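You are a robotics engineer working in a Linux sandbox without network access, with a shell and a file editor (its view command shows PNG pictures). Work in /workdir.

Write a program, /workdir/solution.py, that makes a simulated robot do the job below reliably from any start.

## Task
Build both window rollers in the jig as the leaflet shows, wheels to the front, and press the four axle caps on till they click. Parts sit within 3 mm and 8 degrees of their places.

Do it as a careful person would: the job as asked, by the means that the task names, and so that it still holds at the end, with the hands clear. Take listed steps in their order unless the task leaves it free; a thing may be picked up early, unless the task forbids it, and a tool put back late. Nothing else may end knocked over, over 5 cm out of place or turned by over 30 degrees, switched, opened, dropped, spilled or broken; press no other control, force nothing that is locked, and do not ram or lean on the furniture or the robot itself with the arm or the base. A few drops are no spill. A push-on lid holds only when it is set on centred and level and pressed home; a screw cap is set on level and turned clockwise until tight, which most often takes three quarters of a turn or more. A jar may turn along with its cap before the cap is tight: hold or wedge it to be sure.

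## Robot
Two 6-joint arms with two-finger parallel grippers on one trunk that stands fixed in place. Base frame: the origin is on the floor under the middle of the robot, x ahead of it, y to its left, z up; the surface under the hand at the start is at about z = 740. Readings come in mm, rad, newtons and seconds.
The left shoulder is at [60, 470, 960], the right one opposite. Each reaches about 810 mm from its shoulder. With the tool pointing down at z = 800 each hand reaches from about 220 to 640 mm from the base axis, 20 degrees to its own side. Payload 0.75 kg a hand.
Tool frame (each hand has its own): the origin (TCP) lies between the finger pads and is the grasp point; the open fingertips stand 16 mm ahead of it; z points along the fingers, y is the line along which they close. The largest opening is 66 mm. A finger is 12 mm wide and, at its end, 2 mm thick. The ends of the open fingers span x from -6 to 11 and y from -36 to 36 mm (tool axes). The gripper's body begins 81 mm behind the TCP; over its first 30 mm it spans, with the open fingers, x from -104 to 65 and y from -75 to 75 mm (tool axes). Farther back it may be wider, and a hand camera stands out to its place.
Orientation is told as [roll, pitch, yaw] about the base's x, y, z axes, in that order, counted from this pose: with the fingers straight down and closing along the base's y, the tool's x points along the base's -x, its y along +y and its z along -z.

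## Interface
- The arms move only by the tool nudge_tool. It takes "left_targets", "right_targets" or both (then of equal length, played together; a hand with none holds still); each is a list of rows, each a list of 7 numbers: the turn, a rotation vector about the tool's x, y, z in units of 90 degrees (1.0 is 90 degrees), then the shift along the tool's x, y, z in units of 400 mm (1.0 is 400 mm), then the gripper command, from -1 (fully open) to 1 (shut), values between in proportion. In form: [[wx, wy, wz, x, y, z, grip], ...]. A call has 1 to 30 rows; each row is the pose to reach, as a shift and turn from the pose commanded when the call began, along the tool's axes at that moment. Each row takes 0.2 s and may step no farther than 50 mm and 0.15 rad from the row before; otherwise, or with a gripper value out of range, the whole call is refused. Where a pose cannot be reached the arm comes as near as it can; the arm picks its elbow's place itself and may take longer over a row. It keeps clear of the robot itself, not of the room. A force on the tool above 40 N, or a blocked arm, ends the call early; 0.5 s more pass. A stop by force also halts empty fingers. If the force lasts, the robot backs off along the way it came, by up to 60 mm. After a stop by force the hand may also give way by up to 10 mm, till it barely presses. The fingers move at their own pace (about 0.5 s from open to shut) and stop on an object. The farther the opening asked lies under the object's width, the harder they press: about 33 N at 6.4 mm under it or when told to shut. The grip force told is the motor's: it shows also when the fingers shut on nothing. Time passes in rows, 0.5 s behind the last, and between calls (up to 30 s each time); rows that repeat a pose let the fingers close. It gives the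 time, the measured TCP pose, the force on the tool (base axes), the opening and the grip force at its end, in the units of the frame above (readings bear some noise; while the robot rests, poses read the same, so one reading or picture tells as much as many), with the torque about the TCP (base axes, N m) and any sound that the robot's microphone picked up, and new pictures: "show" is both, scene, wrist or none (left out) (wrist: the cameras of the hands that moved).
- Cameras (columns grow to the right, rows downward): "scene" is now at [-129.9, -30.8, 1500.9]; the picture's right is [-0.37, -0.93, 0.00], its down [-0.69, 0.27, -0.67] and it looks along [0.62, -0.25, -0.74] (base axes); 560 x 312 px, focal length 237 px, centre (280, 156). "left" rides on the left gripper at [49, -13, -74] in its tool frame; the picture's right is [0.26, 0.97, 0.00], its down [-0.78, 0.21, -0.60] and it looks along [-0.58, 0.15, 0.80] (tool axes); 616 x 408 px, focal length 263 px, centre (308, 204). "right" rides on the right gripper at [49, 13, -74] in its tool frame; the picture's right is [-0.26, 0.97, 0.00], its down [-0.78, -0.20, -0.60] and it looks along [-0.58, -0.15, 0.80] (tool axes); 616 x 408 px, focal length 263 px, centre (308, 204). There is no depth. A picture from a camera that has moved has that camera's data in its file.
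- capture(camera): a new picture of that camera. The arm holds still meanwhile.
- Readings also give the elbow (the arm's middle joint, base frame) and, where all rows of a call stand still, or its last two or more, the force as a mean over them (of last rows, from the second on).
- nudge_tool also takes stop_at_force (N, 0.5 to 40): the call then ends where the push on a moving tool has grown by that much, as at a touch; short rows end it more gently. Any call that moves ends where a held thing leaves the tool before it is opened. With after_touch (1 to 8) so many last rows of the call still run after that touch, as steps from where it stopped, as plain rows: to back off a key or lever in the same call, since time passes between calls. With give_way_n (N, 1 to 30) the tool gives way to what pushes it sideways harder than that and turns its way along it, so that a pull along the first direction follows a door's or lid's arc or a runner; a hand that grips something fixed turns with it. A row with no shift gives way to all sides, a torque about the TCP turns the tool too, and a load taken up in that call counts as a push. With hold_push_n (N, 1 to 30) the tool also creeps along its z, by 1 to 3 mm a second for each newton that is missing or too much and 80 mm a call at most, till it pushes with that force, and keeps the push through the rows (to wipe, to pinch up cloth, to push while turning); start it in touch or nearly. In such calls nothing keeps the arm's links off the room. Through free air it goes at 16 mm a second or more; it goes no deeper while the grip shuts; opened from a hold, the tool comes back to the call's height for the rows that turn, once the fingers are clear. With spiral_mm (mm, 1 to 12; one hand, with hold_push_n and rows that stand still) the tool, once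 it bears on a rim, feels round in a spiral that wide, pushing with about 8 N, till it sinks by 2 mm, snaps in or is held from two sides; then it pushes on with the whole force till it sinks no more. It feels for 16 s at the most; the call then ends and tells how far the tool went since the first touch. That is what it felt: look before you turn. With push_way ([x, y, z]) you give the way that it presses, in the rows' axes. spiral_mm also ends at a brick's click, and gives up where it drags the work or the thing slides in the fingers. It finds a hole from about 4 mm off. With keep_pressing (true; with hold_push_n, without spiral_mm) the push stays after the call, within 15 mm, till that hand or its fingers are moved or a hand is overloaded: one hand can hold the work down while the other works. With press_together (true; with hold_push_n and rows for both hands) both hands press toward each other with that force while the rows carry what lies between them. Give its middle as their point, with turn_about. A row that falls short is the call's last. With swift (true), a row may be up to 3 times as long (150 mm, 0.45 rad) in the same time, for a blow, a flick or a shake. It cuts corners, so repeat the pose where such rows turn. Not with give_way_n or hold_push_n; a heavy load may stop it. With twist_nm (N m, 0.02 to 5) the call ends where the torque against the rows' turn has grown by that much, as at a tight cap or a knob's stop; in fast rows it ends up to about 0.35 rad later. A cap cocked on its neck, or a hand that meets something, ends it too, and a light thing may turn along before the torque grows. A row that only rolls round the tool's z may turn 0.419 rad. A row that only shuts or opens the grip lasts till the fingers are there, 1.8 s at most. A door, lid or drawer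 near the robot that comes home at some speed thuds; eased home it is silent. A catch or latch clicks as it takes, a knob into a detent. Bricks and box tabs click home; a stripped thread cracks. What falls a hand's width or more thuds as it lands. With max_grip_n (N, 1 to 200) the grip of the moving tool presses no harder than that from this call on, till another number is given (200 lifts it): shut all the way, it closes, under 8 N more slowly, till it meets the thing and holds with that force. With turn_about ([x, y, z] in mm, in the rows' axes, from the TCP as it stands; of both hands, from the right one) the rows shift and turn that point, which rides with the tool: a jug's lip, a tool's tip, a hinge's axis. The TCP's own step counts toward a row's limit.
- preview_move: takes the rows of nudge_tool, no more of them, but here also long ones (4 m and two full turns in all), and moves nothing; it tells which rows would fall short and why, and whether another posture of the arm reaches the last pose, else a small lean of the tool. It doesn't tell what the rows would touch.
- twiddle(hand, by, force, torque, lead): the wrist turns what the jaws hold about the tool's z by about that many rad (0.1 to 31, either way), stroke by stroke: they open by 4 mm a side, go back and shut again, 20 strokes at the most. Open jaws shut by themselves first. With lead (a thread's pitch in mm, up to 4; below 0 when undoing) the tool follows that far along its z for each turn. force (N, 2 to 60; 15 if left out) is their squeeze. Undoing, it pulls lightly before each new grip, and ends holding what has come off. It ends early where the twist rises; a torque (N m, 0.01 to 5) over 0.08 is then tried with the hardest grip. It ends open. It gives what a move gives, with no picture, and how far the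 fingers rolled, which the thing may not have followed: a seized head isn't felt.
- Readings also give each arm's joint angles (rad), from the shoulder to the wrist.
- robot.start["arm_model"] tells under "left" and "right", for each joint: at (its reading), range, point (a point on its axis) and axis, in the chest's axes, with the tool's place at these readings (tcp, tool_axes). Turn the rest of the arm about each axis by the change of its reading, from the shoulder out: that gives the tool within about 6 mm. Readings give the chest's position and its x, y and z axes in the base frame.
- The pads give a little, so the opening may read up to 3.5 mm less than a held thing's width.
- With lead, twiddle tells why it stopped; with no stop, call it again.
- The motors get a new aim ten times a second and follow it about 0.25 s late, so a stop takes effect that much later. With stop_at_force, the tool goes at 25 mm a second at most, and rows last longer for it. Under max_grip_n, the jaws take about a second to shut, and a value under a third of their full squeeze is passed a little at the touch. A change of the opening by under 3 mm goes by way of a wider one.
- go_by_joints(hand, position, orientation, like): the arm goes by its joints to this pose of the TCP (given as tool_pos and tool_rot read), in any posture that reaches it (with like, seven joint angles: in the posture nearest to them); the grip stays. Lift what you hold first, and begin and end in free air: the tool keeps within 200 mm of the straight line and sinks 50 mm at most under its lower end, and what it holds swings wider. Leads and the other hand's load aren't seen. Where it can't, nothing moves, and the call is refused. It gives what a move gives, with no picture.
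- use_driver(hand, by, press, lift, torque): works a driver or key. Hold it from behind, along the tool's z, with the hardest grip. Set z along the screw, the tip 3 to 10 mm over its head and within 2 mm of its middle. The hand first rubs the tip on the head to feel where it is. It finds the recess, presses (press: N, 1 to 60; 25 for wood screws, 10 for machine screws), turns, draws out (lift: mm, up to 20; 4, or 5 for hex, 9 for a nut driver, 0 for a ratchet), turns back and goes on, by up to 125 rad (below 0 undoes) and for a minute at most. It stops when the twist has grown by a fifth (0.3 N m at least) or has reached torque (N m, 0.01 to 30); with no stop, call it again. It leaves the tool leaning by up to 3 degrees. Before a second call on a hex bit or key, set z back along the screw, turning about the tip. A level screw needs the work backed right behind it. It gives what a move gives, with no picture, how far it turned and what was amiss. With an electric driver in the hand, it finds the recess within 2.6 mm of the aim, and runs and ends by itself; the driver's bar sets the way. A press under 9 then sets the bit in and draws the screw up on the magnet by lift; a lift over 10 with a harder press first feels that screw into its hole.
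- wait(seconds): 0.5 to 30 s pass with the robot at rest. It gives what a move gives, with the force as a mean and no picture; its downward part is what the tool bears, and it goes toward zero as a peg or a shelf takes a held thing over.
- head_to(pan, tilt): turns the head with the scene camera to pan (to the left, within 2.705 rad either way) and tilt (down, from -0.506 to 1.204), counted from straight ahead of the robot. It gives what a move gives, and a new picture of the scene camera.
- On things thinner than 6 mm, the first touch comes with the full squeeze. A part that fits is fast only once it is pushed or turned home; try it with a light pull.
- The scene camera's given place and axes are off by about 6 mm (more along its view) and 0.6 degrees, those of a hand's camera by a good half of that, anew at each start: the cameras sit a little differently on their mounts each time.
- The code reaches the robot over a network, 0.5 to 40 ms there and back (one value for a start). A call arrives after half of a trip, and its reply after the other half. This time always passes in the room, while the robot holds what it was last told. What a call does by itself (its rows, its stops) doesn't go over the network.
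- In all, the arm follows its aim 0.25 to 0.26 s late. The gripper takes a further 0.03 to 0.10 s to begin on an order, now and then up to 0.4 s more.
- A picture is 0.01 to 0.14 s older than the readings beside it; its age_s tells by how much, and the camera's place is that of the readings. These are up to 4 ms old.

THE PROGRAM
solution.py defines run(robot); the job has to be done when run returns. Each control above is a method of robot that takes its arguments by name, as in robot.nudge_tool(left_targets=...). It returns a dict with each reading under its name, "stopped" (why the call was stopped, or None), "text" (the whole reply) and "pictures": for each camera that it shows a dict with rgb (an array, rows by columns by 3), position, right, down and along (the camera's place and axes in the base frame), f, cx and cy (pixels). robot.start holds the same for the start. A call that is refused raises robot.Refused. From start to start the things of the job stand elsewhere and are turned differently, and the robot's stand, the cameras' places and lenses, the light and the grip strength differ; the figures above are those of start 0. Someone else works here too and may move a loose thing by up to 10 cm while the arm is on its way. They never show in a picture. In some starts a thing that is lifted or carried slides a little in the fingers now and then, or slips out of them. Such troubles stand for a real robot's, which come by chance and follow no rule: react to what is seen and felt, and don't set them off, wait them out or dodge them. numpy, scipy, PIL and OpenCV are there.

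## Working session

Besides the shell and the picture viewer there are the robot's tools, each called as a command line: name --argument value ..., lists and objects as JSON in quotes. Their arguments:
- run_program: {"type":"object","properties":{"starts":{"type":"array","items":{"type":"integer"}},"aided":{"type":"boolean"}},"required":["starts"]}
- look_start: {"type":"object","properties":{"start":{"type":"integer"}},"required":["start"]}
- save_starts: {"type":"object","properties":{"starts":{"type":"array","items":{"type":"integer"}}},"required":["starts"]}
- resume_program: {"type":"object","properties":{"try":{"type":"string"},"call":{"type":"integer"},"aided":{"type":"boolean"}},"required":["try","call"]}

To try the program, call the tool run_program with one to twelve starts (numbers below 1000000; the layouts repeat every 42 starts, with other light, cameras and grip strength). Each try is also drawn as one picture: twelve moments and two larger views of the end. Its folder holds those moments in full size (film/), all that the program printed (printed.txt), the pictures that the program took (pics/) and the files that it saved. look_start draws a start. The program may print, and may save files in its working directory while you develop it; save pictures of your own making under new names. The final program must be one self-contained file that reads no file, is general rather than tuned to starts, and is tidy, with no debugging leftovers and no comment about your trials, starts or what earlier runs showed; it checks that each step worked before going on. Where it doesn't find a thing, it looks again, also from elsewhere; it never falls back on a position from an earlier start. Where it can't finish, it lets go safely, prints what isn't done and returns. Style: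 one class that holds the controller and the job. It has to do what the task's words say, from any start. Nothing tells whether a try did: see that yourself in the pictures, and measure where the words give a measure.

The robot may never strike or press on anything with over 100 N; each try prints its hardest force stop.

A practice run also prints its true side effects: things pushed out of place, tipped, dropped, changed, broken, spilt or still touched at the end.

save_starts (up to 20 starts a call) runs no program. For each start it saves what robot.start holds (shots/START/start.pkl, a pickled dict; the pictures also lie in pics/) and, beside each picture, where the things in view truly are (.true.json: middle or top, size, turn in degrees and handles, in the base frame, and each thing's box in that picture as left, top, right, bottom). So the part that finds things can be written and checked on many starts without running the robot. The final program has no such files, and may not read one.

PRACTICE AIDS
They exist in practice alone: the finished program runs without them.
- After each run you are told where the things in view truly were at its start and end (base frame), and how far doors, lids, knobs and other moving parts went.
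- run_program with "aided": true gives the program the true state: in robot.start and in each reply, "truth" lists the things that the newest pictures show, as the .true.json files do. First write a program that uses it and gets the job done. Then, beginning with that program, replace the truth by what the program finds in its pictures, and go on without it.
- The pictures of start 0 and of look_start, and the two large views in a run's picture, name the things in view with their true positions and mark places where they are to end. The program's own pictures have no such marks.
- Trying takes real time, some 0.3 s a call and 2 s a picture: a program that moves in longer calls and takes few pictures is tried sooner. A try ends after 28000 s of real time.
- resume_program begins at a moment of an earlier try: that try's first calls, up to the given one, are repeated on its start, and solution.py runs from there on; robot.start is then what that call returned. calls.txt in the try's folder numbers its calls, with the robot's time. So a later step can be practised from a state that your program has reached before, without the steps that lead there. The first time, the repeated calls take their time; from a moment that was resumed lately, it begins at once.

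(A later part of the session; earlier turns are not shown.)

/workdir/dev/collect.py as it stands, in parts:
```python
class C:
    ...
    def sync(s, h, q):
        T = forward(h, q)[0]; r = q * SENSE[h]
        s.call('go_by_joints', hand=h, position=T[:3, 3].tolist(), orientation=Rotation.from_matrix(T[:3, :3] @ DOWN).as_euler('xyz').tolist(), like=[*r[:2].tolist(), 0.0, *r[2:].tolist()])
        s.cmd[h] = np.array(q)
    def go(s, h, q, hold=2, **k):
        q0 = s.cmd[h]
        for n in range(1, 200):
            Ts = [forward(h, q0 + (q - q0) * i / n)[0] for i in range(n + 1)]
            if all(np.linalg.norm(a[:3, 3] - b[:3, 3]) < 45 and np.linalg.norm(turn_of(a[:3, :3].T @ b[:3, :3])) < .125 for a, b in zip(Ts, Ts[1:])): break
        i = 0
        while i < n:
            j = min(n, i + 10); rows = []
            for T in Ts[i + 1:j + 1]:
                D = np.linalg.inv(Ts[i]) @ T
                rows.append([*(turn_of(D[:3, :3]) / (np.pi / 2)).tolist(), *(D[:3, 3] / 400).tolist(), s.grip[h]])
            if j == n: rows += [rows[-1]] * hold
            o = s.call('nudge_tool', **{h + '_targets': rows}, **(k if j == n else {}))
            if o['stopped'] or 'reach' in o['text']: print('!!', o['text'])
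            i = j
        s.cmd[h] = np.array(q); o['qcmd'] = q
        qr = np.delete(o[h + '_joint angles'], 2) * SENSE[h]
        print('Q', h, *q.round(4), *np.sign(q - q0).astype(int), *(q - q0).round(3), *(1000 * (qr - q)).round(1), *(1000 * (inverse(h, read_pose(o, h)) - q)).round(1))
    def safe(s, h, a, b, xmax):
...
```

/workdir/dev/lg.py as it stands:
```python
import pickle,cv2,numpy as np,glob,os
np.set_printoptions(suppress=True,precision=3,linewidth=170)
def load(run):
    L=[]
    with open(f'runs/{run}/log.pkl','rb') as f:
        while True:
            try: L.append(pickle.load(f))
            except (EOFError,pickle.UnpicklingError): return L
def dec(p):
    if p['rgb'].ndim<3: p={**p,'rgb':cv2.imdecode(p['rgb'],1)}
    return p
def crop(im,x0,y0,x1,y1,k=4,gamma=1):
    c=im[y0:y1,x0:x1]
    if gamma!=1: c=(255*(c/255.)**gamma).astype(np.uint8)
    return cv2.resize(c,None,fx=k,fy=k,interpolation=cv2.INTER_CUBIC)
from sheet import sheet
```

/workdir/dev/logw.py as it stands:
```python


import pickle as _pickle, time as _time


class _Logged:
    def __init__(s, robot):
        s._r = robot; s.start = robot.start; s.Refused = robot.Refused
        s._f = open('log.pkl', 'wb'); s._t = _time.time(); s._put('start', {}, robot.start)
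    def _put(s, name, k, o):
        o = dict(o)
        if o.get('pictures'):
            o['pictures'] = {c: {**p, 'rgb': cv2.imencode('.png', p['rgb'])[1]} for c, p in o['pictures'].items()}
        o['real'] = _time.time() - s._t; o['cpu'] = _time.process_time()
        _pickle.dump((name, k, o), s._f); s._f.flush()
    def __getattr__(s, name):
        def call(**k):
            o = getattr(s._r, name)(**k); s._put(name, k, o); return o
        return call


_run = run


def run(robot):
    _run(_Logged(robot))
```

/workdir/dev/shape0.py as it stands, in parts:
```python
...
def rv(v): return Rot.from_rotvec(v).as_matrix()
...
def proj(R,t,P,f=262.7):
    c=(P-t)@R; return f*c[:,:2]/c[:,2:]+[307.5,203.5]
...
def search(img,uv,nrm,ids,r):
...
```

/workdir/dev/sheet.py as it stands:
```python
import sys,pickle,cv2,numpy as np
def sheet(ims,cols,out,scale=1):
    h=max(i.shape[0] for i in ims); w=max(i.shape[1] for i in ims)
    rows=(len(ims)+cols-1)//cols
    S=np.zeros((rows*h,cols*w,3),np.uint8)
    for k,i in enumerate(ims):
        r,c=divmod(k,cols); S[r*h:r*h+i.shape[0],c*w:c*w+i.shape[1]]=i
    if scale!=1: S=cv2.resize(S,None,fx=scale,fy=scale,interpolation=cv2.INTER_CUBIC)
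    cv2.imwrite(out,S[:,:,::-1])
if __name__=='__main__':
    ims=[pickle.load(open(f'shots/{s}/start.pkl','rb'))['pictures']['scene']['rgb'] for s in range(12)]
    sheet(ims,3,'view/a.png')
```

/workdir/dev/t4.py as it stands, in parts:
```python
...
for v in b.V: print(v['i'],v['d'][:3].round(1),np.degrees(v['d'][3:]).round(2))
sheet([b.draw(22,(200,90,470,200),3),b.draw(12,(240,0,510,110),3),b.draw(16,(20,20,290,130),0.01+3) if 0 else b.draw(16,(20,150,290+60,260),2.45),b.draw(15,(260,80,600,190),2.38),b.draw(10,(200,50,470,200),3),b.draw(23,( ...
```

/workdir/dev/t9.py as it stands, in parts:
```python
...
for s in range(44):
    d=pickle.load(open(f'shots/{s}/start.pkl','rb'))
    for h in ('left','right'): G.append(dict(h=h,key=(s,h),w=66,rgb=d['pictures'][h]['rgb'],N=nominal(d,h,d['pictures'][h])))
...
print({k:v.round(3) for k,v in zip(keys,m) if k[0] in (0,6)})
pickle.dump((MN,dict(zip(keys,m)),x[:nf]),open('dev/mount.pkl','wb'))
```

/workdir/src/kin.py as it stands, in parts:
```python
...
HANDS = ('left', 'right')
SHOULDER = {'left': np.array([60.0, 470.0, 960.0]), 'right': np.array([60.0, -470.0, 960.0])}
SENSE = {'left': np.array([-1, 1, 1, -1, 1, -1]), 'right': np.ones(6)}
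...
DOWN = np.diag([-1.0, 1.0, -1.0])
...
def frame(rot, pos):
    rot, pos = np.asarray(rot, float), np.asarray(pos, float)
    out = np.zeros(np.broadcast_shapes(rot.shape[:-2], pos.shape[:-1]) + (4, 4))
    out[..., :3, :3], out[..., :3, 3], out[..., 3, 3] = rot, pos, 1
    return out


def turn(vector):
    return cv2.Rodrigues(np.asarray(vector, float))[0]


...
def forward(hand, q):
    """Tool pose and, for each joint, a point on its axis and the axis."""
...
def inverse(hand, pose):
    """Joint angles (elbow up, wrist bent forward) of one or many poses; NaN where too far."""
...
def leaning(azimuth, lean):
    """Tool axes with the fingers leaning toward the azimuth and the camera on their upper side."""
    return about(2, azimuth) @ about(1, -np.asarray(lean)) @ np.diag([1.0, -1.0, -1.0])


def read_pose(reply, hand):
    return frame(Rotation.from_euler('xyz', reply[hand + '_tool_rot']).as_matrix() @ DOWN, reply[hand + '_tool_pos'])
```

```bash
cd /workdir && cat > dev/v1.py <<'E'
from lg import *
exec(open('src/kin.py').read())
for hyp in (0,1,2):
  X=[]
  for s in (0,1,2,4,5,9):
    L=load(f'009_start{s}'); cmd={}; prev=L[0][2]
    for n,k,o in L[1:]:
        if n=='go_by_joints': cmd[k['hand']]=frame(Rotation.from_euler('xyz',k['orientation']).as_matrix()@DOWN,k['position'])
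        else:
            h='left' if 'left_targets' in k else 'right'; rows=np.array(k[h+'_targets']); r=rows[-1]; T=cmd[h]; M=read_pose(prev,h)
            Ra=T[:3,:3] if hyp==0 else M[:3,:3]; Rb=M[:3,:3] if hyp==2 else T[:3,:3]
            N=frame(Rb@turn(r[:3]*np.pi/2)@Rb.T@T[:3,:3],T[:3,3]+Ra@r[3:6]*400); cmd[h]=N
            if len(rows)>2 and (rows[-1]==rows[-2]).all():
                q=np.delete(o[h+'_joint angles'],2)*SENSE[h]; q0=np.delete(prev[h+'_joint angles'],2)*SENSE[h]
                X.append(np.r_[q,q-q0,1000*(q-inverse(h,N)),N[:3,3]])
        prev=o
  X=np.array(X)
  for j in range(6):
    for sg in (1,-1):
        m=X[:,6+j]*sg>.04; A=np.c_[np.ones(m.sum()),np.sin(X[m,1]+.2),np.sin(X[m,1]+X[m,2])]; c=np.linalg.lstsq(A,X[m,12+j],rcond=None)[0]
        print(hyp,j,sg,m.sum(),c,np.std(X[m,12+j]-A@c).round(2))
E
python3 dev/v1.py
```

```text
0 0 1 51 [nan nan nan] nan
0 0 -1 62 [nan nan nan] nan
0 1 1 76 [nan nan nan] nan
0 1 -1 79 [nan nan nan] nan
0 2 1 83 [nan nan nan] nan
0 2 -1 77 [nan nan nan] nan
0 3 1 96 [nan nan nan] nan
0 3 -1 82 [nan nan nan] nan
0 4 1 79 [nan nan nan] nan
0 4 -1 87 [nan nan nan] nan
0 5 1 110 [nan nan nan] nan
0 5 -1 114 [nan nan nan] nan
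1 0 1 51 [nan nan nan] nan
1 0 -1 62 [nan nan nan] nan
1 1 1 76 [nan nan nan] nan
1 1 -1 79 [nan nan nan] nan
1 2 1 83 [nan nan nan] nan
1 2 -1 77 [nan nan nan] nan
1 3 1 96 [nan nan nan] nan
1 3 -1 82 [nan nan nan] nan
1 4 1 79 [nan nan nan] nan
1 4 -1 87 [nan nan nan] nan
1 5 1 110 [nan nan nan] nan
1 5 -1 114 [nan nan nan] nan
2 0 1 51 [ 46.318 -21.727 -26.505] 14.76
2 0 -1 62 [-8.971 11.484  2.052] 18.7
2 1 1 76 [nan nan nan] nan
2 1 -1 79 [ 37.194  -9.247 -14.552] 35.11
2 2 1 83 [115.319  -1.676 -98.52 ] 50.58
2 2 -1 77 [nan nan nan] nan
2 3 1 96 [nan nan nan] nan
2 3 -1 82 [-304.366    1.665  291.727] 40.13
2 4 1 79 [nan nan nan] nan
2 4 -1 87 [nan nan nan] nan
2 5 1 110 [nan nan nan] nan
2 5 -1 114 [nan nan nan] nan/workdir/dev/v1.py:12: RuntimeWarning: overflow encountered in matmul
  N=frame(Rb@turn(r[:3]*np.pi/2)@Rb.T@T[:3,:3],T[:3,3]+Ra@r[3:6]*400); cmd[h]=N
/workdir/dev/v1.py:12: RuntimeWarning: invalid value encountered in matmul
  N=frame(Rb@turn(r[:3]*np.pi/2)@Rb.T@T[:3,:3],T[:3,3]+Ra@r[3:6]*400); cmd[h]=N
<string>:60: RuntimeWarning: invalid value encountered in matmul
<string>:55: RuntimeWarning: overflow encountered in square
```

```bash
cd /workdir && sed -i 's|N=frame(Rb@turn(r\[:3\]\*np.pi/2)@Rb.T@T\[:3,:3\],|N=frame(turn(Rb@r[:3]*np.pi/2)@T[:3,:3],|; s|m=X\[:,6+j\]\*sg>.04;|m=(X[:,6+j]*sg>.04)\&np.isfinite(X).all(1);|' dev/v1.py && python3 dev/v1.py
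```

```text
0 0 1 51 [ 1.084  0.915 -2.258] 2.82
0 0 -1 62 [ 5.069 -3.354 -2.181] 2.24
0 1 1 76 [ 43.006   0.085 -38.767] 4.86
0 1 -1 79 [10.055 24.821  7.662] 5.33
0 2 1 83 [-16.268   0.513  18.557] 7.45
0 2 -1 77 [-139.345    9.959  151.354] 11.37
0 3 1 96 [-9.76  -0.287  7.65 ] 3.27
0 3 -1 82 [ 12.85    1.931 -11.2  ] 3.36
0 4 1 79 [ 15.552  -2.473 -17.978] 5.87
0 4 -1 87 [ 24.319  -4.133 -19.817] 5.18
0 5 1 110 [-9.763 -3.765  8.741] 4.37
0 5 -1 114 [2.79  0.263 0.834] 4.07
1 0 1 51 [-11.389   5.022   6.589] 5.5
1 0 -1 62 [ 15.049  -5.62  -10.64 ] 4.61
1 1 1 76 [-93.259  37.767  85.792] 13.14
1 1 -1 79 [-1.541 31.677 21.032] 19.76
1 2 1 83 [ 43.756 -71.095 -16.381] 29.8
1 2 -1 77 [ 220.735  -76.911 -188.673] 25.3
1 3 1 96 [-18.205  -2.45   17.059] 6.72
1 3 -1 82 [ 29.664   5.887 -29.236] 5.49
1 4 1 79 [-81.392  63.179  49.134] 11.65
1 4 -1 87 [-47.053  48.652  36.094] 9.84
1 5 1 110 [ 4.178 -7.504 -2.204] 10.77
1 5 -1 114 [-3.144 -3.354  4.651] 9.59
2 0 1 51 [ 46.318 -21.727 -26.505] 14.76
2 0 -1 61 [-11.838  11.921   4.903] 18.82
2 1 1 74 [ 178.156  -10.144 -187.229] 41.03
2 1 -1 79 [ 37.194  -9.247 -14.552] 35.11
2 2 1 83 [115.319  -1.676 -98.52 ] 50.58
2 2 -1 75 [-564.4     29.782  593.164] 86.24
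2 3 1 95 [  85.112   26.935 -108.056] 43.02
2 3 -1 82 [-304.366    1.665  291.727] 40.13
2 4 1 77 [ 42.969  10.651 -72.652] 62.58
2 4 -1 86 [-19.652 -89.361  22.014] 58.2
2 5 1 108 [ 29.81  -30.891 -13.203] 38.24
2 5 -1 113 [ 156.961   22.748 -152.972] 45.54
```

```bash
cd /workdir && cat > dev/v1.py <<'E'
from lg import *
exec(open('src/kin.py').read())
L=load(f'009_start9'); cmd={}; prev=L[0][2]
for i,(n,k,o) in enumerate(L[1:],1):
    if n=='go_by_joints': cmd[k['hand']]=frame(Rotation.from_euler('xyz',k['orientation']).as_matrix()@DOWN,k['position'])
    else:
        h='left' if 'left_targets' in k else 'right'; rows=np.array(k[h+'_targets']); r=rows[-1]; T=cmd[h]
        N=T@frame(turn(r[:3]*np.pi/2),r[3:6]*400); cmd[h]=N
        q=np.delete(o[h+'_joint angles'],2)*SENSE[h]; q0=np.delete(prev[h+'_joint angles'],2)*SENSE[h]
        if h=='right': print(i,len(rows),round(o['clock']-prev['clock']-.2*len(rows),1),q.round(2),(q-q0).round(2),(1000*(q-inverse(h,N))).round(),o[h+'_contact_force'])
    prev=o
E
python3 dev/v1.py
```

```text
48 10 0.6 [ 0.41 -0.04  1.73  0.12  1.36  1.55] [ 0.41  0.24 -0.26  0.12 -0.1   1.55] [ 2.  7.  7. -7.  9.  3.] [-4.8, -1.8, -0.7]
49 7 0.5 [0.62 0.09 1.6  0.18 1.3  2.32] [ 0.2   0.12 -0.12  0.06 -0.06  0.77] [-2.  8. 12. -2.  3. -4.] [-3.5, -2.9, -0.8]
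50 10 0.6 [0.67 0.14 1.55 0.11 1.3  1.15] [ 0.05  0.06 -0.06 -0.07  0.   -1.17] [-2.  6. 13.  2.  2.  2.] [-3.4, -3.9, -1.9]
51 10 0.6 [ 0.72  0.2   1.5   0.04  1.3  -0.02] [ 0.05  0.05 -0.05 -0.07  0.   -1.17] [-2.  3. 19.  3.  1.  1.] [-4.0, -3.2, -1.2]
52 10 0.5 [ 0.77  0.26  1.43 -0.04  1.31 -1.19] [ 0.05  0.06 -0.06 -0.08  0.01 -1.17] [-3.  5. 11.  1.  7.  6.] [-2.1, -3.2, -0.2]
53 10 0.6 [ 0.83  0.32  1.38 -0.11  1.31 -2.37] [ 0.05  0.06 -0.05 -0.07 -0.   -1.18] [-2.  6. 14.  2. -1.  3.] [-4.5, -4.5, -2.1]
54 3 0.5 [ 0.83  0.32  1.37 -0.12  1.31 -2.48] [ 0.01  0.01 -0.   -0.01 -0.   -0.12] [-1.  7. 14.  3. -2.  1.] [-3.8, -4.8, -2.4]
55 4 0.9 [ 0.83  0.32  1.37 -0.12  1.31 -2.48] [ 0.  0.  0. -0.  0.  0.] [-1.  7. 14.  0. -2.  3.] [-3.2, -3.1, -0.1]
56 4 0.8 [ 0.84  0.32  1.37 -0.13  1.31 -2.48] [ 0.    0.    0.   -0.01  0.    0.  ] [ 2.  7. 14. -5. -2.  7.] [-1.8, -2.5, -0.4]
57 4 0.8 [ 0.84  0.32  1.37 -0.12  1.31 -2.48] [ 0.    0.   -0.    0.01  0.   -0.01] [ 2.  7. 12.  2. -2. -0.] [-2.2, -2.0, 0.0]
58 4 0.9 [ 0.84  0.32  1.37 -0.12  1.31 -2.48] [ 0.  0.  0. -0.  0.  0.] [ 2.  9. 12. -2. -2. -0.] [-2.6, -2.9, 0.2]
59 7 0.6 [ 0.7   0.63  1.46 -0.08  0.72 -2.94] [-0.14  0.3   0.09  0.04 -0.59 -0.45] [  1.  12. -18.  -2.  18.   7.] [0.5, 0.8, 1.9]
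60 12 0.6 [ 1.01  0.63  1.45 -0.77  1.07 -1.41] [ 0.31 -0.   -0.01 -0.69  0.35  1.53] [-1.  6. 14.  5. -2. -2.] [-3.0, -5.6, 0.8]
61 6 0.5 [ 0.98  0.46  1.45 -0.46  0.99 -2.05] [-0.03 -0.16  0.    0.3  -0.08 -0.64] [-0. 42. -7. -0. -0. -1.] [3.8, 5.9, -0.6]
62 7 0.6 [ 0.96  0.52  1.65 -0.79  1.01 -1.31] [-0.02  0.05  0.2  -0.33  0.03  0.73] [  1.  13. -17.  15.   3. -21.] [0.3, 0.8, 1.7]
63 8 0.7 [ 1.03  0.94  0.76 -0.39  1.64 -1.14] [ 0.07  0.43 -0.89  0.4   0.63  0.17] [-4.  4. 14.  1.  1. -7.] [-5.2, -8.3, 0.4]
64 10 0.6 [ 0.92  0.8   1.01 -0.16  1.46 -0.13] [-0.11 -0.14  0.25  0.22 -0.18  1.01] [ 2. 34.  6. -2. -0. -3.] [5.6, 8.5, -0.4]
65 10 0.5 [0.81 0.64 1.27 0.07 1.29 0.86] [-0.12 -0.17  0.26  0.23 -0.17  1.  ] [ 1. 33.  4. -1.  4. -7.] [5.0, 6.2, -0.4]
66 11 0.5 [0.71 0.48 1.5  0.27 1.13 1.77] [-0.1  -0.15  0.23  0.2  -0.16  0.9 ] [ 2. 34.  2. -1. -0. -5.] [5.1, 5.0, -0.9]
67 8 0.6 [0.85 0.96 0.67 0.55 1.09 2.17] [ 0.14  0.48 -0.83  0.27 -0.04  0.4 ] [ -2. -15.  69.   6. -25. -25.] [-6.5, -7.0, -0.4]
68 10 0.7 [0.85 0.93 0.78 0.2  1.15 1.19] [ 0.   -0.03  0.11 -0.35  0.06 -0.98] [-5. 45. -3.  7. -2.  3.] [7.6, 8.1, -1.9]
69 10 0.6 [ 0.85  0.83  0.97 -0.16  1.19  0.19] [ 0.01 -0.1   0.18 -0.36  0.04 -1.  ] [-1. 41. -2.  1.  1.  8.] [6.6, 7.5, -2.0]
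70 10 0.5 [ 0.85  0.74  1.15 -0.51  1.22 -0.83] [-0.   -0.09  0.18 -0.35  0.03 -1.02] [-5. 40. -5.  3. -2. -2.] [5.5, 6.8, -1.9]
71 8 0.5 [ 0.86  0.68  1.27 -0.72  1.24 -1.43] [ 0.01 -0.06  0.12 -0.21  0.02 -0.6 ] [-1. 35.  3.  7. -2.  6.] [3.7, 3.7, -2.2]
72 10 0.6 [ 0.84  0.68  1.27 -0.36  1.2  -0.46] [-0.01  0.    0.    0.36 -0.04  0.97] [  4.  22.  -2.   1.   6. -11.] [4.0, 3.8, 0.4]
73 10 0.6 [ 0.83  0.68  1.28 -0.    1.14  0.53] [-0.02 -0.    0.02  0.36 -0.06  0.99] [ 5.  8.  6. -4. -2. -3.] [1.7, 2.3, 1.7]
74 10 0.5 [0.8  0.69 1.29 0.36 1.09 1.5 ] [-0.02  0.01  0.01  0.36 -0.05  0.97] [  3.   6.   3.  -5.   2. -11.] [2.0, 1.2, 2.5]
75 4 0.6 [0.8  0.69 1.29 0.42 1.08 1.7 ] [-0.    0.    0.    0.07 -0.01  0.2 ] [ 3.  4.  4. -9.  5. -4.] [-1.6, -0.9, 0.7]
76 10 0.5 [0.82 0.73 1.22 0.18 1.34 0.69] [ 0.02  0.04 -0.08 -0.24  0.27 -1.01] [-3.  9. 10.  6. -3.  2.] [-1.4, -2.5, 1.1]
77 9 0.6 [ 0.83  0.76  1.16 -0.    1.54 -0.02] [ 0.02  0.03 -0.06 -0.18  0.2  -0.71] [-3.  8. 10.  5.  3.  2.] [-5.2, -5.4, 0.9]
78 10 0.7 [0.8  0.79 0.89 0.16 1.54 1.1 ] [-0.03  0.04 -0.26  0.16  0.    1.13] [ 5.  8. 17. -4. -3. -6.] [-6.5, -6.1, -1.5]
79 9 0.6 [0.77 0.83 0.69 0.29 1.56 1.9 ] [-0.03  0.03 -0.2   0.12  0.01  0.79] [ 2. 16.  3. -1.  6. -7.] [-8.3, -6.5, -2.5]
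80 10 0.7 [0.83 0.81 0.82 0.08 1.36 0.92] [ 0.06 -0.01  0.13 -0.21 -0.2  -0.98] [ -1.  39. -19.   5.  17.   5.] [2.8, 3.2, 0.2]
81 10 0.7 [ 0.88  0.78  1.   -0.14  1.14 -0.07] [ 0.06 -0.04  0.18 -0.22 -0.22 -0.99] [-1. 37.  3.  4.  3.  0.] [3.0, 3.3, -1.6]
82 10 0.6 [ 0.94  0.74  1.14 -0.35  0.94 -1.05] [ 0.06 -0.03  0.14 -0.22 -0.2  -0.98] [ -1.  42. -10.  -0.  12.   7.] [5.6, 7.1, -1.1]
83 10 0.5 [ 1.    0.71  1.3  -0.56  0.73 -2.04] [ 0.06 -0.04  0.16 -0.21 -0.21 -0.98] [-1. 42. -6.  3.  9.  9.] [4.8, 7.0, -2.7]
84 3 0.5 [ 1.01  0.7   1.32 -0.58  0.7  -2.14] [ 0.   -0.01  0.02 -0.02 -0.02 -0.1 ] [-2. 39. -2.  4.  7.  5.] [3.3, 8.3, -1.9]
85 10 0.6 [ 0.83  0.74  1.24 -0.37  1.1  -1.33] [-0.18  0.04 -0.07  0.21  0.4   0.81] [ 4. 11.  7.  1.  2. -5.] [-4.8, -5.3, 0.9]
86 10 0.5 [ 0.67  0.79  1.18 -0.2   1.42 -0.67] [-0.16  0.05 -0.06  0.17  0.32  0.66] [-2. 10. 12. -2. -4. -7.] [-6.3, -4.0, 0.2]
87 10 0.6 [ 0.72  0.78  1.15 -0.13  1.28 -1.85] [ 0.05 -0.01 -0.04  0.07 -0.14 -1.18] [-1. 38. 14. -3.  6.  7.] [1.2, 1.0, -3.1]
88 10 0.6 [ 0.75  0.74  1.11 -0.07  1.16 -2.82] [ 0.03 -0.03 -0.03  0.06 -0.12 -0.96] [-6. 38.  9. -3.  8.  2.] [1.3, 0.6, -1.8]
89 8 0.5 [ 1.03  0.68  1.25 -0.6   1.09 -1.73] [ 0.28 -0.07  0.14 -0.54 -0.07  1.09] [ 2. 35. -1.  9.  2. -8.] [4.0, 8.0, -1.7]
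90 4 0.6 [ 0.94  0.85  0.85 -0.58  1.28 -1.81] [-0.09  0.17 -0.4   0.02  0.2  -0.08] [-2. 18. -3.  1.  4. -5.] [-5.6, -7.7, -0.7]
91 8 0.6 [ 0.94  0.48  0.86 -0.58  1.28 -1.81] [ 0.   -0.38  0.01  0.    0.    0.  ] [-2. 40.  6.  1.  6. -3.] [2.3, 2.4, -0.6]
92 10 0.5 [ 0.55  0.16  1.32 -0.34  1.34 -1.06] [-0.39 -0.31  0.47  0.24  0.06  0.75] [  1.  30.   5.   0. -10.  -8.] [5.8, 3.0, 2.6]
93 10 0.6 [ 0.16 -0.14  1.78 -0.1   1.42 -0.31] [-0.39 -0.31  0.46  0.24  0.08  0.75] [ 2. 24. -5. -5. -3. -9.] [5.4, 0.3, 1.2]
94 6 0.5 [ 0.   -0.27  1.98 -0.    1.44  0.  ] [-0.15 -0.13  0.2   0.1   0.02  0.31] [ 5. 17.  8. -5. -9.  2.] [4.1, 0.4, 1.6]
```

```bash
cd /workdir && python3 - <<'E'
s=open('dev/collect.py').read()
s=s[:s.index('def run(robot)')]
s=s.replace("        i = 0\n","        Ts = Ts[:-1] + [forward(h, q0 + (q - q0) * (n - e) / n)[0] for e in ease]; n = len(Ts) - 1\n        i = 0\n").replace("hold=2, **k","hold=2, ease=(.3, .05, 0), **k").replace("i + 10","i + 16")
s=s.replace("        print('Q'","        if 0: print('Q'")
s+='''
def run(robot):
    c = C(robot); rng = np.random.default_rng(int(abs(robot.start['left_tool_pos'][1]) * 10))
    park = {h: inverse(h, frame(DOWN, [330, SHOULDER[h][1], 1030])) for h in HANDS}
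    for h in HANDS: c.sync(h, park[h])
    h = 'right'
    c.go(h, inverse(h, frame(leaning(1.4, .25), [380, -200, 1030])))
    c.go(h, inverse(h, frame(leaning(.3, .6), [560, -70, 860])))
    for i in range(8): c.call('wait', seconds=.5)
    for i in range(3): c.call('wait', seconds=3)
    for i in range(4): c.go(h, c.cmd[h], hold=0, ease=(0,))
    for g in (0, .5, -1):
        c.grip[h] = g; c.go(h, c.cmd[h], hold=0, ease=(0,)); c.call('wait', seconds=.5)
    for j in range(6):
        for sg in (1, -1):
            for i in range(6): c.go(h, c.cmd[h] + np.eye(6)[j] * sg * [.002, .008, .005, .003, .003, .003][j], hold=0, ease=(0,))
    n = 0
    while n < 40:
        R = leaning(rng.uniform(-np.pi, np.pi), rng.uniform(0, .7))
        p = np.array([rng.uniform(260, 560), rng.uniform(-400, 120), rng.uniform(820, 860)])
        q = inverse(h, frame(R, p))
        if not (q[2] > .4 and .25 < q[4] < 2 and abs(q[5]) < 2.9 and abs(q[3]) < 2.2 and q[1] < 1.15): continue
        if not c.safe(h, c.cmd[h], q, 485): continue
        d = rng.choice([-1, 1], 6) * .05
        c.go(h, q + d); c.go(h, q, hold=1); n += 1
'''
open('dev/collect2.py','w').write(s)
E
cat src/kin.py dev/collect2.py dev/logw.py > solution.py
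```

```text
(no output)
```

run_program --starts '[0,2]'

```text
start 0: the simulator could not run this start; take another

start 2: the simulator could not run this start; take another
```

```bash
cd /workdir; ls runs; ls -la runs/010* 2>/dev/null; tail -5 runs/010*/printed.txt runs/010*/calls.txt 2>/dev/null
```

```text
002_start1
005_start0
006_start6
007_start0
008_start0
009_start0
009_start1
009_start2
009_start4
009_start5
009_start9
010_start0
010_start2
runs/010_start0:
total 1140
drwxr-xr-x  4 agent agent    4096 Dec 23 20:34 .
drwxr-xr-x 15 agent agent    4096 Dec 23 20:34 ..
drwxr-xr-x  2 agent agent    4096 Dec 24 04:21 .link
-rw-r--r--  1 agent agent 1140458 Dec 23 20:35 log.pkl
drwxr-xr-x  2 agent agent    4096 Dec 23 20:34 pics
-rw-r--r--  1 agent agent       0 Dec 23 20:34 printed.txt
-rw-r--r--  1 agent agent    7296 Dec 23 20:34 solution.py

runs/010_start2:
total 1136
drwxr-xr-x  4 agent agent    4096 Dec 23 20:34 .
drwxr-xr-x 15 agent agent    4096 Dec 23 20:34 ..
drwxr-xr-x  2 agent agent    4096 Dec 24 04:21 .link
-rw-r--r--  1 agent agent 1137117 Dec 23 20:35 log.pkl
drwxr-xr-x  2 agent agent    4096 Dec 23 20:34 pics
-rw-r--r--  1 agent agent       0 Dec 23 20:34 printed.txt
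-rw-r--r--  1 agent agent    7296 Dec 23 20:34 solution.py
```

```bash
cd /workdir && cat >> dev/logw.py <<'E'
E
python3 - <<'E'
s=open('/workdir/dev/logw.py').read()
s=s.replace('''def run(robot):
    _run(_Logged(robot))''','''def run(robot):
    import signal, faulthandler
    limit = globals().get('_LIMIT', 1500)
    def late(*a): raise SystemError('watchdog')
    try:
        signal.signal(signal.SIGALRM, late); signal.alarm(limit)
    except ValueError: pass
    faulthandler.dump_traceback_later(limit + 30, exit=True, file=open('hang.txt', 'w'))
    _run(_Logged(robot))
    signal.alarm(0); faulthandler.cancel_dump_traceback_later()''')
open('/workdir/dev/logw.py','w').write(s)
E
cat > dev/v1.py <<'E'
from lg import *
exec(open('src/kin.py').read())
L=load(f'010_start0'); cmd={}; prev=L[0][2]; print(len(L))
for i,(n,k,o) in enumerate(L[1:],1):
    h='right'
    if n=='go_by_joints': cmd[k['hand']]=frame(Rotation.from_euler('xyz',k['orientation']).as_matrix()@DOWN,k['position']); continue
    if n=='nudge_tool':
        r=np.array(k[h+'_targets'])[-1]; cmd[h]=cmd[h]@frame(turn(r[:3]*np.pi/2),r[3:6]*400)
    q=np.delete(o[h+'_joint angles'],2)*SENSE[h]; qc=inverse(h,cmd[h])
    if i==6: q00=qc
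    if i>=6: print(i,n[:2],o['clock'],(1000*(qc-q00)).round(),(1000*(q-qc)).round(),o['right_tool_pos'],o['right_grip_width'])
E
timeout 60 python3 dev/v1.py
```

```text
101
6 nu 15.7 [0. 0. 0. 0. 0. 0.] [-3. 11.  7.  7. 12. -1.] [524.7, -114.4, 901.5] 66.0
7 nu 19.4 [   37.   194.  -126.  -156.  -161. -1304.] [-3.  9. 12.  4.  2. -2.] [557.1, -74.5, 849.0] 66.0
8 wa 20.4 [   37.   194.  -126.  -156.  -161. -1304.] [-3.  9. 12.  4.  2. -2.] [557.2, -74.3, 849.1] 66.0
9 wa 21.4 [   37.   194.  -126.  -156.  -161. -1304.] [-3.  9. 10.  4.  2. -2.] [557.3, -74.2, 849.2] 66.0
10 wa 22.4 [   37.   194.  -126.  -156.  -161. -1304.] [-3. 11. 10.  4.  2. -2.] [557.3, -74.1, 849.2] 66.0
11 wa 23.4 [   37.   194.  -126.  -156.  -161. -1304.] [-3. 11. 10.  4.  2. -2.] [557.4, -74.0, 849.1] 66.0
12 wa 24.5 [   37.   194.  -126.  -156.  -161. -1304.] [-3. 11. 10.  4.  2. -2.] [557.7, -74.0, 849.1] 66.0
13 wa 25.5 [   37.   194.  -126.  -156.  -161. -1304.] [-3. 11.  9.  4.  2. -2.] [557.7, -74.0, 849.1] 66.0
14 wa 26.5 [   37.   194.  -126.  -156.  -161. -1304.] [-3. 11.  9.  4.  2. -2.] [557.7, -73.9, 849.0] 66.0
15 wa 27.5 [   37.   194.  -126.  -156.  -161. -1304.] [-3. 11.  9.  4.  2. -2.] [557.7, -73.9, 849.0] 66.0
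16 wa 31.0 [   37.   194.  -126.  -156.  -161. -1304.] [-3. 13.  9.  4.  2. -2.] [557.7, -73.7, 848.8] 66.0
17 wa 34.5 [   37.   194.  -126.  -156.  -161. -1304.] [-3. 13.  9.  4.  2. -2.] [557.7, -73.6, 848.6] 66.0
18 wa 38.1 [   37.   194.  -126.  -156.  -161. -1304.] [-2. 13.  7.  4.  2. -2.] [557.6, -73.3, 848.4] 66.0
19 nu 38.8 [   37.   194.  -126.  -156.  -161. -1304.] [-2. 13.  7.  4.  2. -2.] [557.6, -73.3, 848.3] 66.0
20 nu 39.5 [   37.   194.  -126.  -156.  -161. -1304.] [-2. 13.  7.  4.  2. -2.] [557.6, -73.2, 848.3] 66.0
21 nu 40.2 [   37.   194.  -126.  -156.  -161. -1304.] [-2. 13.  7.  4.  2. -2.] [557.6, -73.2, 848.2] 66.0
22 nu 41.0 [   37.   194.  -126.  -156.  -161. -1304.] [-2. 13.  7.  4.  2. -2.] [557.6, -73.2, 848.2] 66.0
23 nu 41.9 [   37.   194.  -126.  -156.  -161. -1304.] [ 0. 14.  7. -6.  2.  7.] [557.8, -73.1, 848.6] 32.9
24 wa 42.9 [   37.   194.  -126.  -156.  -161. -1304.] [ 0. 14.  7. -6.  2.  7.] [557.7, -73.1, 848.4] 32.9
25 nu 43.8 [   37.   194.  -126.  -156.  -161. -1304.] [ 0. 14.  7. -1.  2. -4.] [557.1, -72.7, 848.2] 16.1
26 wa 44.9 [   37.   194.  -126.  -156.  -161. -1304.] [ 0. 14.  7. -1.  2. -4.] [557.1, -72.7, 848.2] 16.1
27 nu 46.0 [   37.   194.  -126.  -156.  -161. -1304.] [ 0. 14.  7.  1. -0. -4.] [557.2, -72.3, 848.3] 66.0
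28 wa 47.0 [   37.   194.  -126.  -156.  -161. -1304.] [ 0. 14.  7.  1. -0. -4.] [557.2, -72.3, 848.2] 66.0
29 nu 47.7 [   39.   194.  -126.  -156.  -161. -1304.] [-2. 14.  7.  1.  2. -4.] [557.0, -72.5, 848.0] 66.0
30 nu 48.5 [   41.   194.  -126.  -156.  -161. -1304.] [-2. 14.  7.  1.  5. -4.] [556.0, -72.0, 847.6] 66.0
31 nu 49.2 [   43.   194.  -126.  -156.  -161. -1304.] [-1. 14.  7.  1.  7.  0.] [554.5, -70.5, 847.4] 66.0
32 nu 50.0 [   45.   194.  -126.  -156.  -161. -1304.] [-1. 14.  5.  1.  4.  1.] [554.1, -68.7, 847.9] 66.0
33 nu 50.7 [   47.   194.  -126.  -156.  -161. -1304.] [-3. 14.  5.  4.  2. -2.] [554.0, -68.2, 847.9] 66.0
34 nu 51.5 [   49.   194.  -126.  -156.  -161. -1304.] [-1. 16.  5.  4.  2.  0.] [553.0, -67.4, 847.8] 66.0
35 nu 52.2 [   47.   194.  -126.  -156.  -161. -1304.] [ 1. 16.  7.  4.  2.  0.] [552.6, -66.7, 847.6] 66.0
36 nu 52.9 [   45.   194.  -126.  -156.  -161. -1304.] [ 3. 14.  7.  4.  2. -2.] [552.5, -66.7, 847.6] 66.0
37 nu 53.6 [   43.   194.  -126.  -156.  -161. -1304.] [ 1. 14.  7.  4.  2. -4.] [553.5, -68.2, 847.5] 66.0
38 nu 54.5 [   41.   194.  -126.  -156.  -161. -1304.] [ 1. 14.  7.  8. -0. -9.] [554.1, -69.1, 847.2] 66.0
39 nu 55.2 [   39.   194.  -126.  -156.  -161. -1304.] [  2.  14.   7.   8.  -0. -11.] [554.9, -69.9, 847.2] 66.0
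40 nu 55.9 [   37.   194.  -126.  -156.  -161. -1304.] [ 4. 14. 10. -1. -7.  3.] [555.9, -70.6, 846.8] 66.0
41 nu 56.7 [   37.   202.  -126.  -156.  -161. -1304.] [ 2.  6. 12.  1. -2. -2.] [555.5, -71.9, 846.0] 66.0
42 nu 57.5 [   37.   210.  -126.  -156.  -161. -1304.] [ 2.  5. 12. -1. -7.  0.] [555.5, -71.9, 842.7] 66.0
43 nu 58.2 [   37.   218.  -126.  -156.  -161. -1304.] [ 0.  4. 12. -3. -2.  1.] [555.1, -73.6, 837.3] 66.0
44 nu 58.9 [   37.   226.  -126.  -156.  -161. -1304.] [ 0.  5. 12.  3. -3. -2.] [554.1, -73.7, 832.6] 66.0
45 nu 59.6 [   37.   234.  -126.  -156.  -161. -1304.] [ 0.  4. 12. -3. -5.  1.] [553.9, -74.7, 828.3] 66.0
46 nu 60.5 [   37.   242.  -126.  -156.  -161. -1304.] [ 0.  5. 12.  1. -5.  1.] [552.7, -75.0, 822.5] 66.0
47 nu 61.2 [   37.   234.  -126.  -156.  -161. -1304.] [ 0. 13. 12.  1. -3. -2.] [552.5, -75.3, 822.2] 66.0
48 nu 61.9 [   37.   226.  -126.  -156.  -161. -1304.] [ 0. 21. 12. -1. -2. -2.] [552.7, -75.8, 822.3] 66.0
49 nu 62.6 [   37.   218.  -126.  -156.  -161. -1304.] [ 0. 29. 12. -3. -2. -2.] [552.8, -75.6, 822.4] 66.0
50 nu 63.4 [   37.   210.  -126.  -156.  -161. -1304.] [ 0. 35. 12.  1. -2. -4.] [552.4, -75.3, 823.1] 66.0
51 nu 64.1 [   37.   202.  -126.  -156.  -161. -1304.] [ 0. 33. 14. -1. -7.  0.] [553.7, -74.2, 829.2] 66.0
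52 nu 64.8 [   37.   194.  -126.  -156.  -161. -1304.] [ 0. 39. 16.  3. -2. -7.] [552.8, -75.0, 829.5] 66.0
53 nu 65.5 [   37.   194.  -121.  -156.  -161. -1304.] [ 0. 37.  9.  3. -2. -7.] [553.6, -74.7, 831.3] 66.0
54 nu 66.3 [   37.   194.  -116.  -156.  -161. -1304.] [ 0. 35.  6.  1. -0. -2.] [553.4, -75.2, 831.3] 66.0
55 nu 67.0 [   37.   194.  -111.  -156.  -161. -1304.] [ 0. 35.  2.  1. -0.  0.] [552.9, -75.8, 830.4] 66.0
56 nu 67.7 [   37.   194.  -106.  -156.  -161. -1304.] [ 0. 35. 10. -1. -9.  1.] [551.4, -76.9, 826.7] 66.0
57 nu 68.5 [   37.   194.  -101.  -156.  -161. -1304.] [ 0. 35. 10. -1. -3.  1.] [549.9, -78.6, 825.1] 66.0
58 nu 69.2 [   37.   194.   -96.  -156.  -161. -1304.] [ 0. 35. 12.  1. -7.  0.] [548.6, -79.4, 822.9] 66.0
59 nu 69.9 [   37.   194.  -101.  -156.  -161. -1304.] [ 0. 35. 15.  3.  2. -4.] [548.2, -80.2, 823.0] 66.0
60 nu 70.6 [   37.   194.  -106.  -156.  -161. -1304.] [ 0. 34. 18.  1. -3. -2.] [549.2, -79.4, 824.2] 66.0
61 nu 71.3 [   37.   194.  -111.  -156.  -161. -1304.] [ 0. 34. 15.  1. -0. -6.] [550.8, -77.9, 827.8] 66.0
62 nu 72.1 [   37.   194.  -116.  -156.  -161. -1304.] [ 0. 34.  7. -1. -3. -2.] [553.7, -75.0, 832.4] 66.0
63 nu 72.8 [   37.   194.  -121.  -156.  -161. -1304.] [ 0. 34. 12.  3.  2. -7.] [553.2, -75.5, 832.4] 66.0
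64 nu 73.7 [   37.   194.  -126.  -156.  -161. -1304.] [ 0. 32. 14. -1. -7.  0.] [555.0, -73.9, 835.1] 66.0
65 nu 74.5 [   37.   194.  -126.  -153.  -161. -1304.] [ 0. 32.  9. -6.  2.  5.] [555.3, -74.6, 836.0] 66.0
66 nu 75.2 [   37.   194.  -126.  -150.  -161. -1304.] [ 0. 32.  9. -9.  2.  7.] [555.3, -74.4, 836.2] 66.0
67 nu 75.9 [   37.   194.  -126.  -147.  -161. -1304.] [ 0. 32.  9.  1.  2.  3.] [554.2, -73.2, 835.9] 66.0
68 nu 76.6 [   37.   194.  -126.  -144.  -161. -1304.] [ 0. 32.  9. -1.  2.  1.] [554.3, -73.3, 836.0] 66.0
69 nu 77.4 [   37.   194.  -126.  -141.  -161. -1304.] [ 0. 32.  9. -4.  2.  1.] [554.4, -73.3, 836.2] 66.0
70 nu 78.1 [   37.   194.  -126.  -138.  -161. -1304.] [ 0. 30.  9. -7. -0.  1.] [554.4, -72.9, 836.6] 66.0
71 nu 78.8 [   37.   194.  -126.  -141.  -161. -1304.] [ 0. 30.  9. -4. -0.  1.] [554.4, -72.9, 836.8] 66.0
72 nu 79.5 [   37.   194.  -126.  -144.  -161. -1304.] [ 0. 30.  9. -1. -0.  1.] [554.4, -72.8, 836.9] 66.0
73 nu 80.3 [   37.   194.  -126.  -147.  -161. -1304.] [ 0. 30.  9.  2. -0.  1.] [554.5, -72.8, 837.1] 66.0
74 nu 81.0 [   37.   194.  -126.  -150.  -161. -1304.] [ 0. 30.  9.  5. -0.  1.] [554.6, -73.0, 837.1] 66.0
75 nu 81.7 [   37.   194.  -126.  -153.  -161. -1304.] [ 0. 30.  9. -4. -5. 10.] [556.0, -73.0, 838.0] 66.0
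76 nu 82.4 [   37.   194.  -126.  -156.  -161. -1304.] [ 0. 30.  9.  1. -5. -4.] [555.8, -72.9, 838.0] 66.0
77 nu 83.2 [   37.   194.  -126.  -156.  -158. -1304.] [ 0. 30.  9.  1. -8. -4.] [555.8, -72.9, 838.1] 66.0
78 nu 83.9 [   37.   194.  -126.  -156.  -155. -1304.] [ 0. 28. 12.  1. -9. -4.] [555.4, -73.5, 837.6] 66.0
79 nu 84.6 [   37.   194.  -126.  -156.  -152. -1304.] [ 0. 28. 12. -3. -4.  5.] [554.9, -75.4, 836.8] 66.0
80 nu 85.3 [   37.   194.  -126.  -156.  -149. -1304.] [ 0. 28. 12. -4. -7.  5.] [555.0, -75.5, 837.0] 66.0
81 nu 86.1 [   37.   194.  -126.  -156.  -146. -1304.] [ 0. 28. 12. -3. -3.  5.] [554.6, -76.6, 836.8] 66.0
82 nu 86.8 [   37.   194.  -126.  -156.  -143. -1304.] [ 0. 28. 12. -4. -6.  5.] [554.7, -76.6, 836.9] 66.0
83 nu 87.5 [   37.   194.  -126.  -156.  -146. -1304.] [ 0. 28. 12. -4. -3.  5.] [554.7, -76.6, 837.0] 66.0
84 nu 88.2 [   37.   194.  -126.  -156.  -149. -1304.] [ 0. 28. 12. -4.  2.  5.] [554.5, -77.0, 837.0] 66.0
85 nu 89.0 [   37.   194.  -126.  -156.  -152. -1304.] [ 0. 27. 10. -4.  5.  5.] [554.6, -76.9, 837.3] 66.0
86 nu 89.7 [   37.   194.  -126.  -156.  -155. -1304.] [ 0. 27. 10.  1. -4. -2.] [555.5, -74.5, 838.1] 66.0
87 nu 90.4 [   37.   194.  -126.  -156.  -158. -1304.] [ 0. 27. 10.  1. -1. -2.] [555.5, -74.5, 838.2] 66.0
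88 nu 91.2 [   37.   194.  -126.  -156.  -161. -1304.] [ 0. 27. 10.  1.  2. -2.] [555.5, -74.4, 838.3] 66.0
89 nu 91.9 [   37.   194.  -126.  -156.  -161. -1301.] [ 0. 27. 10.  1.  2. -5.] [555.5, -74.4, 838.5] 66.0
90 nu 92.6 [   37.   194.  -126.  -156.  -161. -1298.] [ 0. 27. 10.  1.  2. -8.] [555.2, -74.3, 839.0] 66.0
91 nu 93.3 [   37.   194.  -126.  -156.  -161. -1295.] [ 0. 27. 10. -4. -5.  6.] [556.4, -73.4, 839.8] 66.0
92 nu 94.1 [   37.   194.  -126.  -156.  -161. -1292.] [ 0. 27. 10. -4. -5.  5.] [556.5, -73.5, 839.9] 66.0
93 nu 94.8 [   37.   194.  -126.  -156.  -161. -1289.] [ 0. 27. 10. -4. -5.  2.] [556.4, -73.5, 839.9] 66.0
94 nu 95.5 [   37.   194.  -126.  -156.  -161. -1286.] [ 0. 25. 12.  3. -5. -4.] [555.9, -72.9, 839.6] 66.0
95 nu 96.2 [   37.   194.  -126.  -156.  -161. -1289.] [ 0. 25. 12.  3. -2. -1.] [555.5, -73.6, 839.3] 66.0
96 nu 97.0 [   37.   194.  -126.  -156.  -161. -1292.] [ 0. 25. 10.  3. -2.  2.] [555.6, -73.6, 839.5] 66.0
97 nu 97.7 [   37.   194.  -126.  -156.  -161. -1295.] [ 0. 25. 10.  3. -2.  5.] [555.6, -73.6, 839.6] 66.0
98 nu 98.4 [   37.   194.  -126.  -156.  -161. -1298.] [ 0. 25. 10.  3. -2. -3.] [555.6, -73.5, 839.7] 66.0
99 nu 99.1 [   37.   194.  -126.  -156.  -161. -1301.] [ 0. 25. 10.  3. -2.  0.] [555.6, -73.4, 839.8] 66.0
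100 nu 99.9 [   37.   194.  -126.  -156.  -161. -1304.] [ 0. 25. 10.  4. -2.  3.] [555.5, -73.3, 840.3] 66.0
```

```bash
cd /workdir && cat > dev/fing.py <<'E'
from lg import *
from shape0 import *
MN={h:(np.array([[s*.2559,.9667,0],[-.7757,s*.2053,-.5967],[-.5769,s*.1528,.8024]]).T,np.array([48.56,-s*12.9,-73.5])) for h,s in(('left',1),('right',-1))}
MN={h:(Rot.from_matrix(R).as_matrix(),t) for h,(R,t) in MN.items()}
G=[]
for s in (0,1,2,4,5,9):
    L=load(f'009_start{s}')
    for h in MN:
        ls=[l for l in L[1:] if h in l[2].get('pictures',{})]
        for l in ls[:4]+ls[6:8]: G.append(dict(h=h,key=(s,h),w=l[2][h+'_grip_width'],rgb=dec(l[2]['pictures'][h])['rgb']))
for s in range(10,44):
    d=pickle.load(open(f'shots/{s}/start.pkl','rb'))
    for h in MN: G.append(dict(h=h,key=(s,h),w=66,rgb=d['pictures'][h]['rgb']))
for g in G: g['img']=cv2.GaussianBlur(np.log(g['rgb'].astype(np.float32)+20),(0,0),.6)
keys=sorted({g['key'] for g in G})
# xa, y inner, z, xb, y outer, outer slopes x,y, low inner slopes x,y, up inner slopes x,y
F=np.array([7.7,0,16,-1.6,1.8,.33,.33,-.33,.07,.33,.07])
def pts(F,g,side):
    A=F[:3]; B=np.array([F[3],F[1],F[2]]); Ao=np.array([F[0],F[4],F[2]])
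    t1=np.arange(2,34,1.5)[:,None]; t2=np.arange(2,42,2)[:,None]; t3=np.linspace(.2,.85,8)[:,None]
    d1=np.array([F[5],F[6],-1]); d2=np.array([F[7],F[8],-1]); d3=np.array([F[9],F[10],-1])
    near=(side>0)==(g['h']=='right')
    P=[Ao+t1*d1,B+t2*d2,A+t3*(B-A)]; D=(d1,d2,B-A)
    if near and g['w']<20: P=[Ao+t1*d1,A+t1*d3]; D=(d1,d3)
    if near and 20<g['w']<35: P=P[:1]
    T=[np.tile(d,(len(p),1)) for d,p in zip(D,P)]; I=np.concatenate([np.full(len(p),k+(side+1)*2) for k,p in enumerate(P)])
    P=np.vstack(P)+[0,g['w']/2,0]; return P*[1,side,1],np.vstack(T)*[1,side,1],I
def view(F,g,m):
    R,t=MN[g['h']]; t=t+R@m[:3]; R=R@rv(m[3:]); P,T,I=[np.concatenate(a) for a in zip(pts(F,g,1),pts(F,g,-1))]
    uv=proj(R,t,P); d=proj(R,t,P+.05*T)-uv; d/=np.linalg.norm(d,axis=1)[:,None]; return uv,np.c_[-d[:,1],d[:,0]],I
M={}
for g in G:
    if g['key'] in M: continue
    gr=cv2.GaussianBlur(g['img'].mean(2),(0,0),2); gx=cv2.Sobel(gr,-1,1,0); gy=cv2.Sobel(gr,-1,0,1); best=(-1,)
    C=np.mgrid[-12:12.1:1,-12:12.1:1,-16:16.1:2].reshape(3,-1).T; R,t=MN[g['h']]
    P=np.vstack([pts(F,g,1)[0],pts(F,g,-1)[0]]); n=view(F,g,np.zeros(6))[1]; c=((P-t)@R)[None]-C[:,None]
    q=np.clip((262.7*c[...,:2]/c[...,2:]+[307.5,203.5]).round().astype(int),0,[615,407])
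    sc=np.minimum(np.abs(gx[q[...,1],q[...,0]]*n[:,0]+gy[q[...,1],q[...,0]]*n[:,1]),.6).mean(1)
    M[g['key']]=np.r_[C[sc.argmax()],0,0,0]
x=np.r_[F,np.ravel([M[k] for k in keys])]; nf=len(F)
for r in (10,8,6,5,4,3,2,2,2):
    H=np.zeros((len(x),)*2); b=np.zeros(len(x)); rr=[]
    for g in G:
        k=nf+6*keys.index(g['key']); c=np.r_[np.arange(nf),k+np.arange(6)]
        uv,n,I=view(x[:nf],g,x[k:k+6]); ok=(uv>4).all(1)&(uv<[611,403]).all(1)
        off,st=search(g['img'],uv,n,I,r); tg=uv+n*off[:,None]; wt=ok*np.clip(st/.2,0,1)
        f=lambda y:((view(y[:nf],g,y[nf:])[0]-tg)*n).sum(1)
        r0=f(x[c]); J=np.array([(f(x[c]+1e-4*e)-r0)/1e-4 for e in np.eye(len(c))]).T; w=wt**2/(1+(r0/(r/4))**2); H[np.ix_(c,c)]+=J.T@(w[:,None]*J); b[c]+=J.T@(w*r0); rr.append(np.median(np.abs(r0[wt>0])))
    pw=np.r_[np.full(nf,1e-2),np.tile([1/12,1/12,1/36]+[1/.006**2]*3,len(keys))]; pw[2]=float(os.environ.get('Z',1e-2)); x0=np.r_[F,np.zeros(len(x)-nf)]
    x-=np.linalg.solve(H+np.diag(pw),b+pw*(x-x0)); print(x[:nf].round(3),np.median(rr).round(2),np.sort(rr)[-4:].round(2))
m=x[nf:].reshape(-1,6); print('sd',m.std(0)*[1,1,1,57,57,57]); print('max',np.abs(m).max(0)*[1,1,1,57,57,57])
for h in MN: print(h,np.mean([v for k,v in zip(keys,m) if k[1]==h],0).round(3))
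for k,v in list(zip(keys,m))[:12]: print(k,v*[1,1,1,57,57,57])
pickle.dump((dict(zip(keys,m)),x[:nf]),open('dev/mount.pkl','wb'))
ims=[]
for g in G[:4]+G[6:10]:
    k=nf+6*keys.index(g['key']); im=crop(g['rgb'],130,90,490,330,2,.6)
    for u in view(x[:nf],g,x[k:k+6])[0]: cv2.circle(im,tuple(((u+.5-[130,90])*2-.5).round().astype(int)),1,(0,255,0),-1)
    ims.append(im)
sheet(ims,3,'view/a.png',.75)
E
time timeout 500 python3 dev/fing.py
```

```text
[ 7.727 -0.015 16.199 -1.282  3.424  0.264  0.351 -0.36   0.096  0.257  0.075] 1.69 [2.4  2.56 2.63 2.75]
[ 8.017  0.008 16.39  -1.367  2.682  0.23   0.389 -0.355  0.097  0.232  0.076] 0.38 [1.13 1.4  1.52 1.52]
[ 8.268  0.002 16.335 -1.354  2.232  0.213  0.415 -0.354  0.096  0.216  0.078] 0.16 [1.06 1.29 1.46 1.49]
[ 8.342  0.001 16.305 -1.352  2.085  0.209  0.423 -0.354  0.096  0.209  0.079] 0.12 [0.59 1.02 1.07 1.33]
[ 8.373  0.002 16.278 -1.349  2.028  0.207  0.426 -0.354  0.096  0.205  0.08 ] 0.12 [0.49 0.52 0.8  1.36]
[ 8.392  0.003 16.242 -1.342  2.01   0.206  0.427 -0.354  0.096  0.199  0.08 ] 0.11 [0.42 0.57 0.58 1.17]
[ 8.407  0.005 16.222 -1.337  1.997  0.206  0.428 -0.353  0.096  0.188  0.08 ] 0.11 [0.43 0.46 0.48 0.87]
[ 8.415  0.002 16.197 -1.328  1.997  0.206  0.428 -0.353  0.096  0.16   0.08 ] 0.1 [0.42 0.43 0.5  0.62]
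[ 8.421  0.002 16.179 -1.326  1.989  0.205  0.428 -0.353  0.096  0.089  0.079] 0.1 [0.39 0.39 0.4  0.45]
sd [2.374 2.337 4.714 0.143 0.187 0.323]
max [6.336 6.519 9.506 0.55  0.46  1.211]
left [ 0.317 -0.165  0.746 -0.     0.     0.001]
right [-0.363  0.312 -0.419 -0.     0.001 -0.002]
(0, 'left') [ 3.35  -1.487  4.089 -0.022 -0.366  0.351]
(0, 'right') [ 6.336 -1.074  8.471 -0.211 -0.357  0.089]
(1, 'left') [-0.109 -1.839  1.601  0.183  0.119 -0.519]
(1, 'right') [-0.462 -1.531  2.771 -0.105  0.207 -0.175]
(2, 'left') [ 0.154  4.145  1.41  -0.2    0.01  -0.071]
(2, 'right') [-3.278 -0.981  6.4   -0.161  0.089  0.262]
(4, 'left') [ 0.042 -4.957 -2.639 -0.071 -0.187 -0.026]
(4, 'right') [ 1.762 -4.512  2.536  0.42  -0.095  0.107]
(5, 'left') [-1.232  2.024 -2.043  0.155  0.128 -0.194]
(5, 'right') [ 0.469  2.641  2.168 -0.55   0.408  0.086]
(9, 'left') [ 3.047  0.856  4.042  0.073 -0.131 -0.017]
(9, 'right') [ 1.093 -3.395  2.691  0.172  0.381  0.051]
real	0m8.783s
user	0m7.964s
sys	0m0.791s
```

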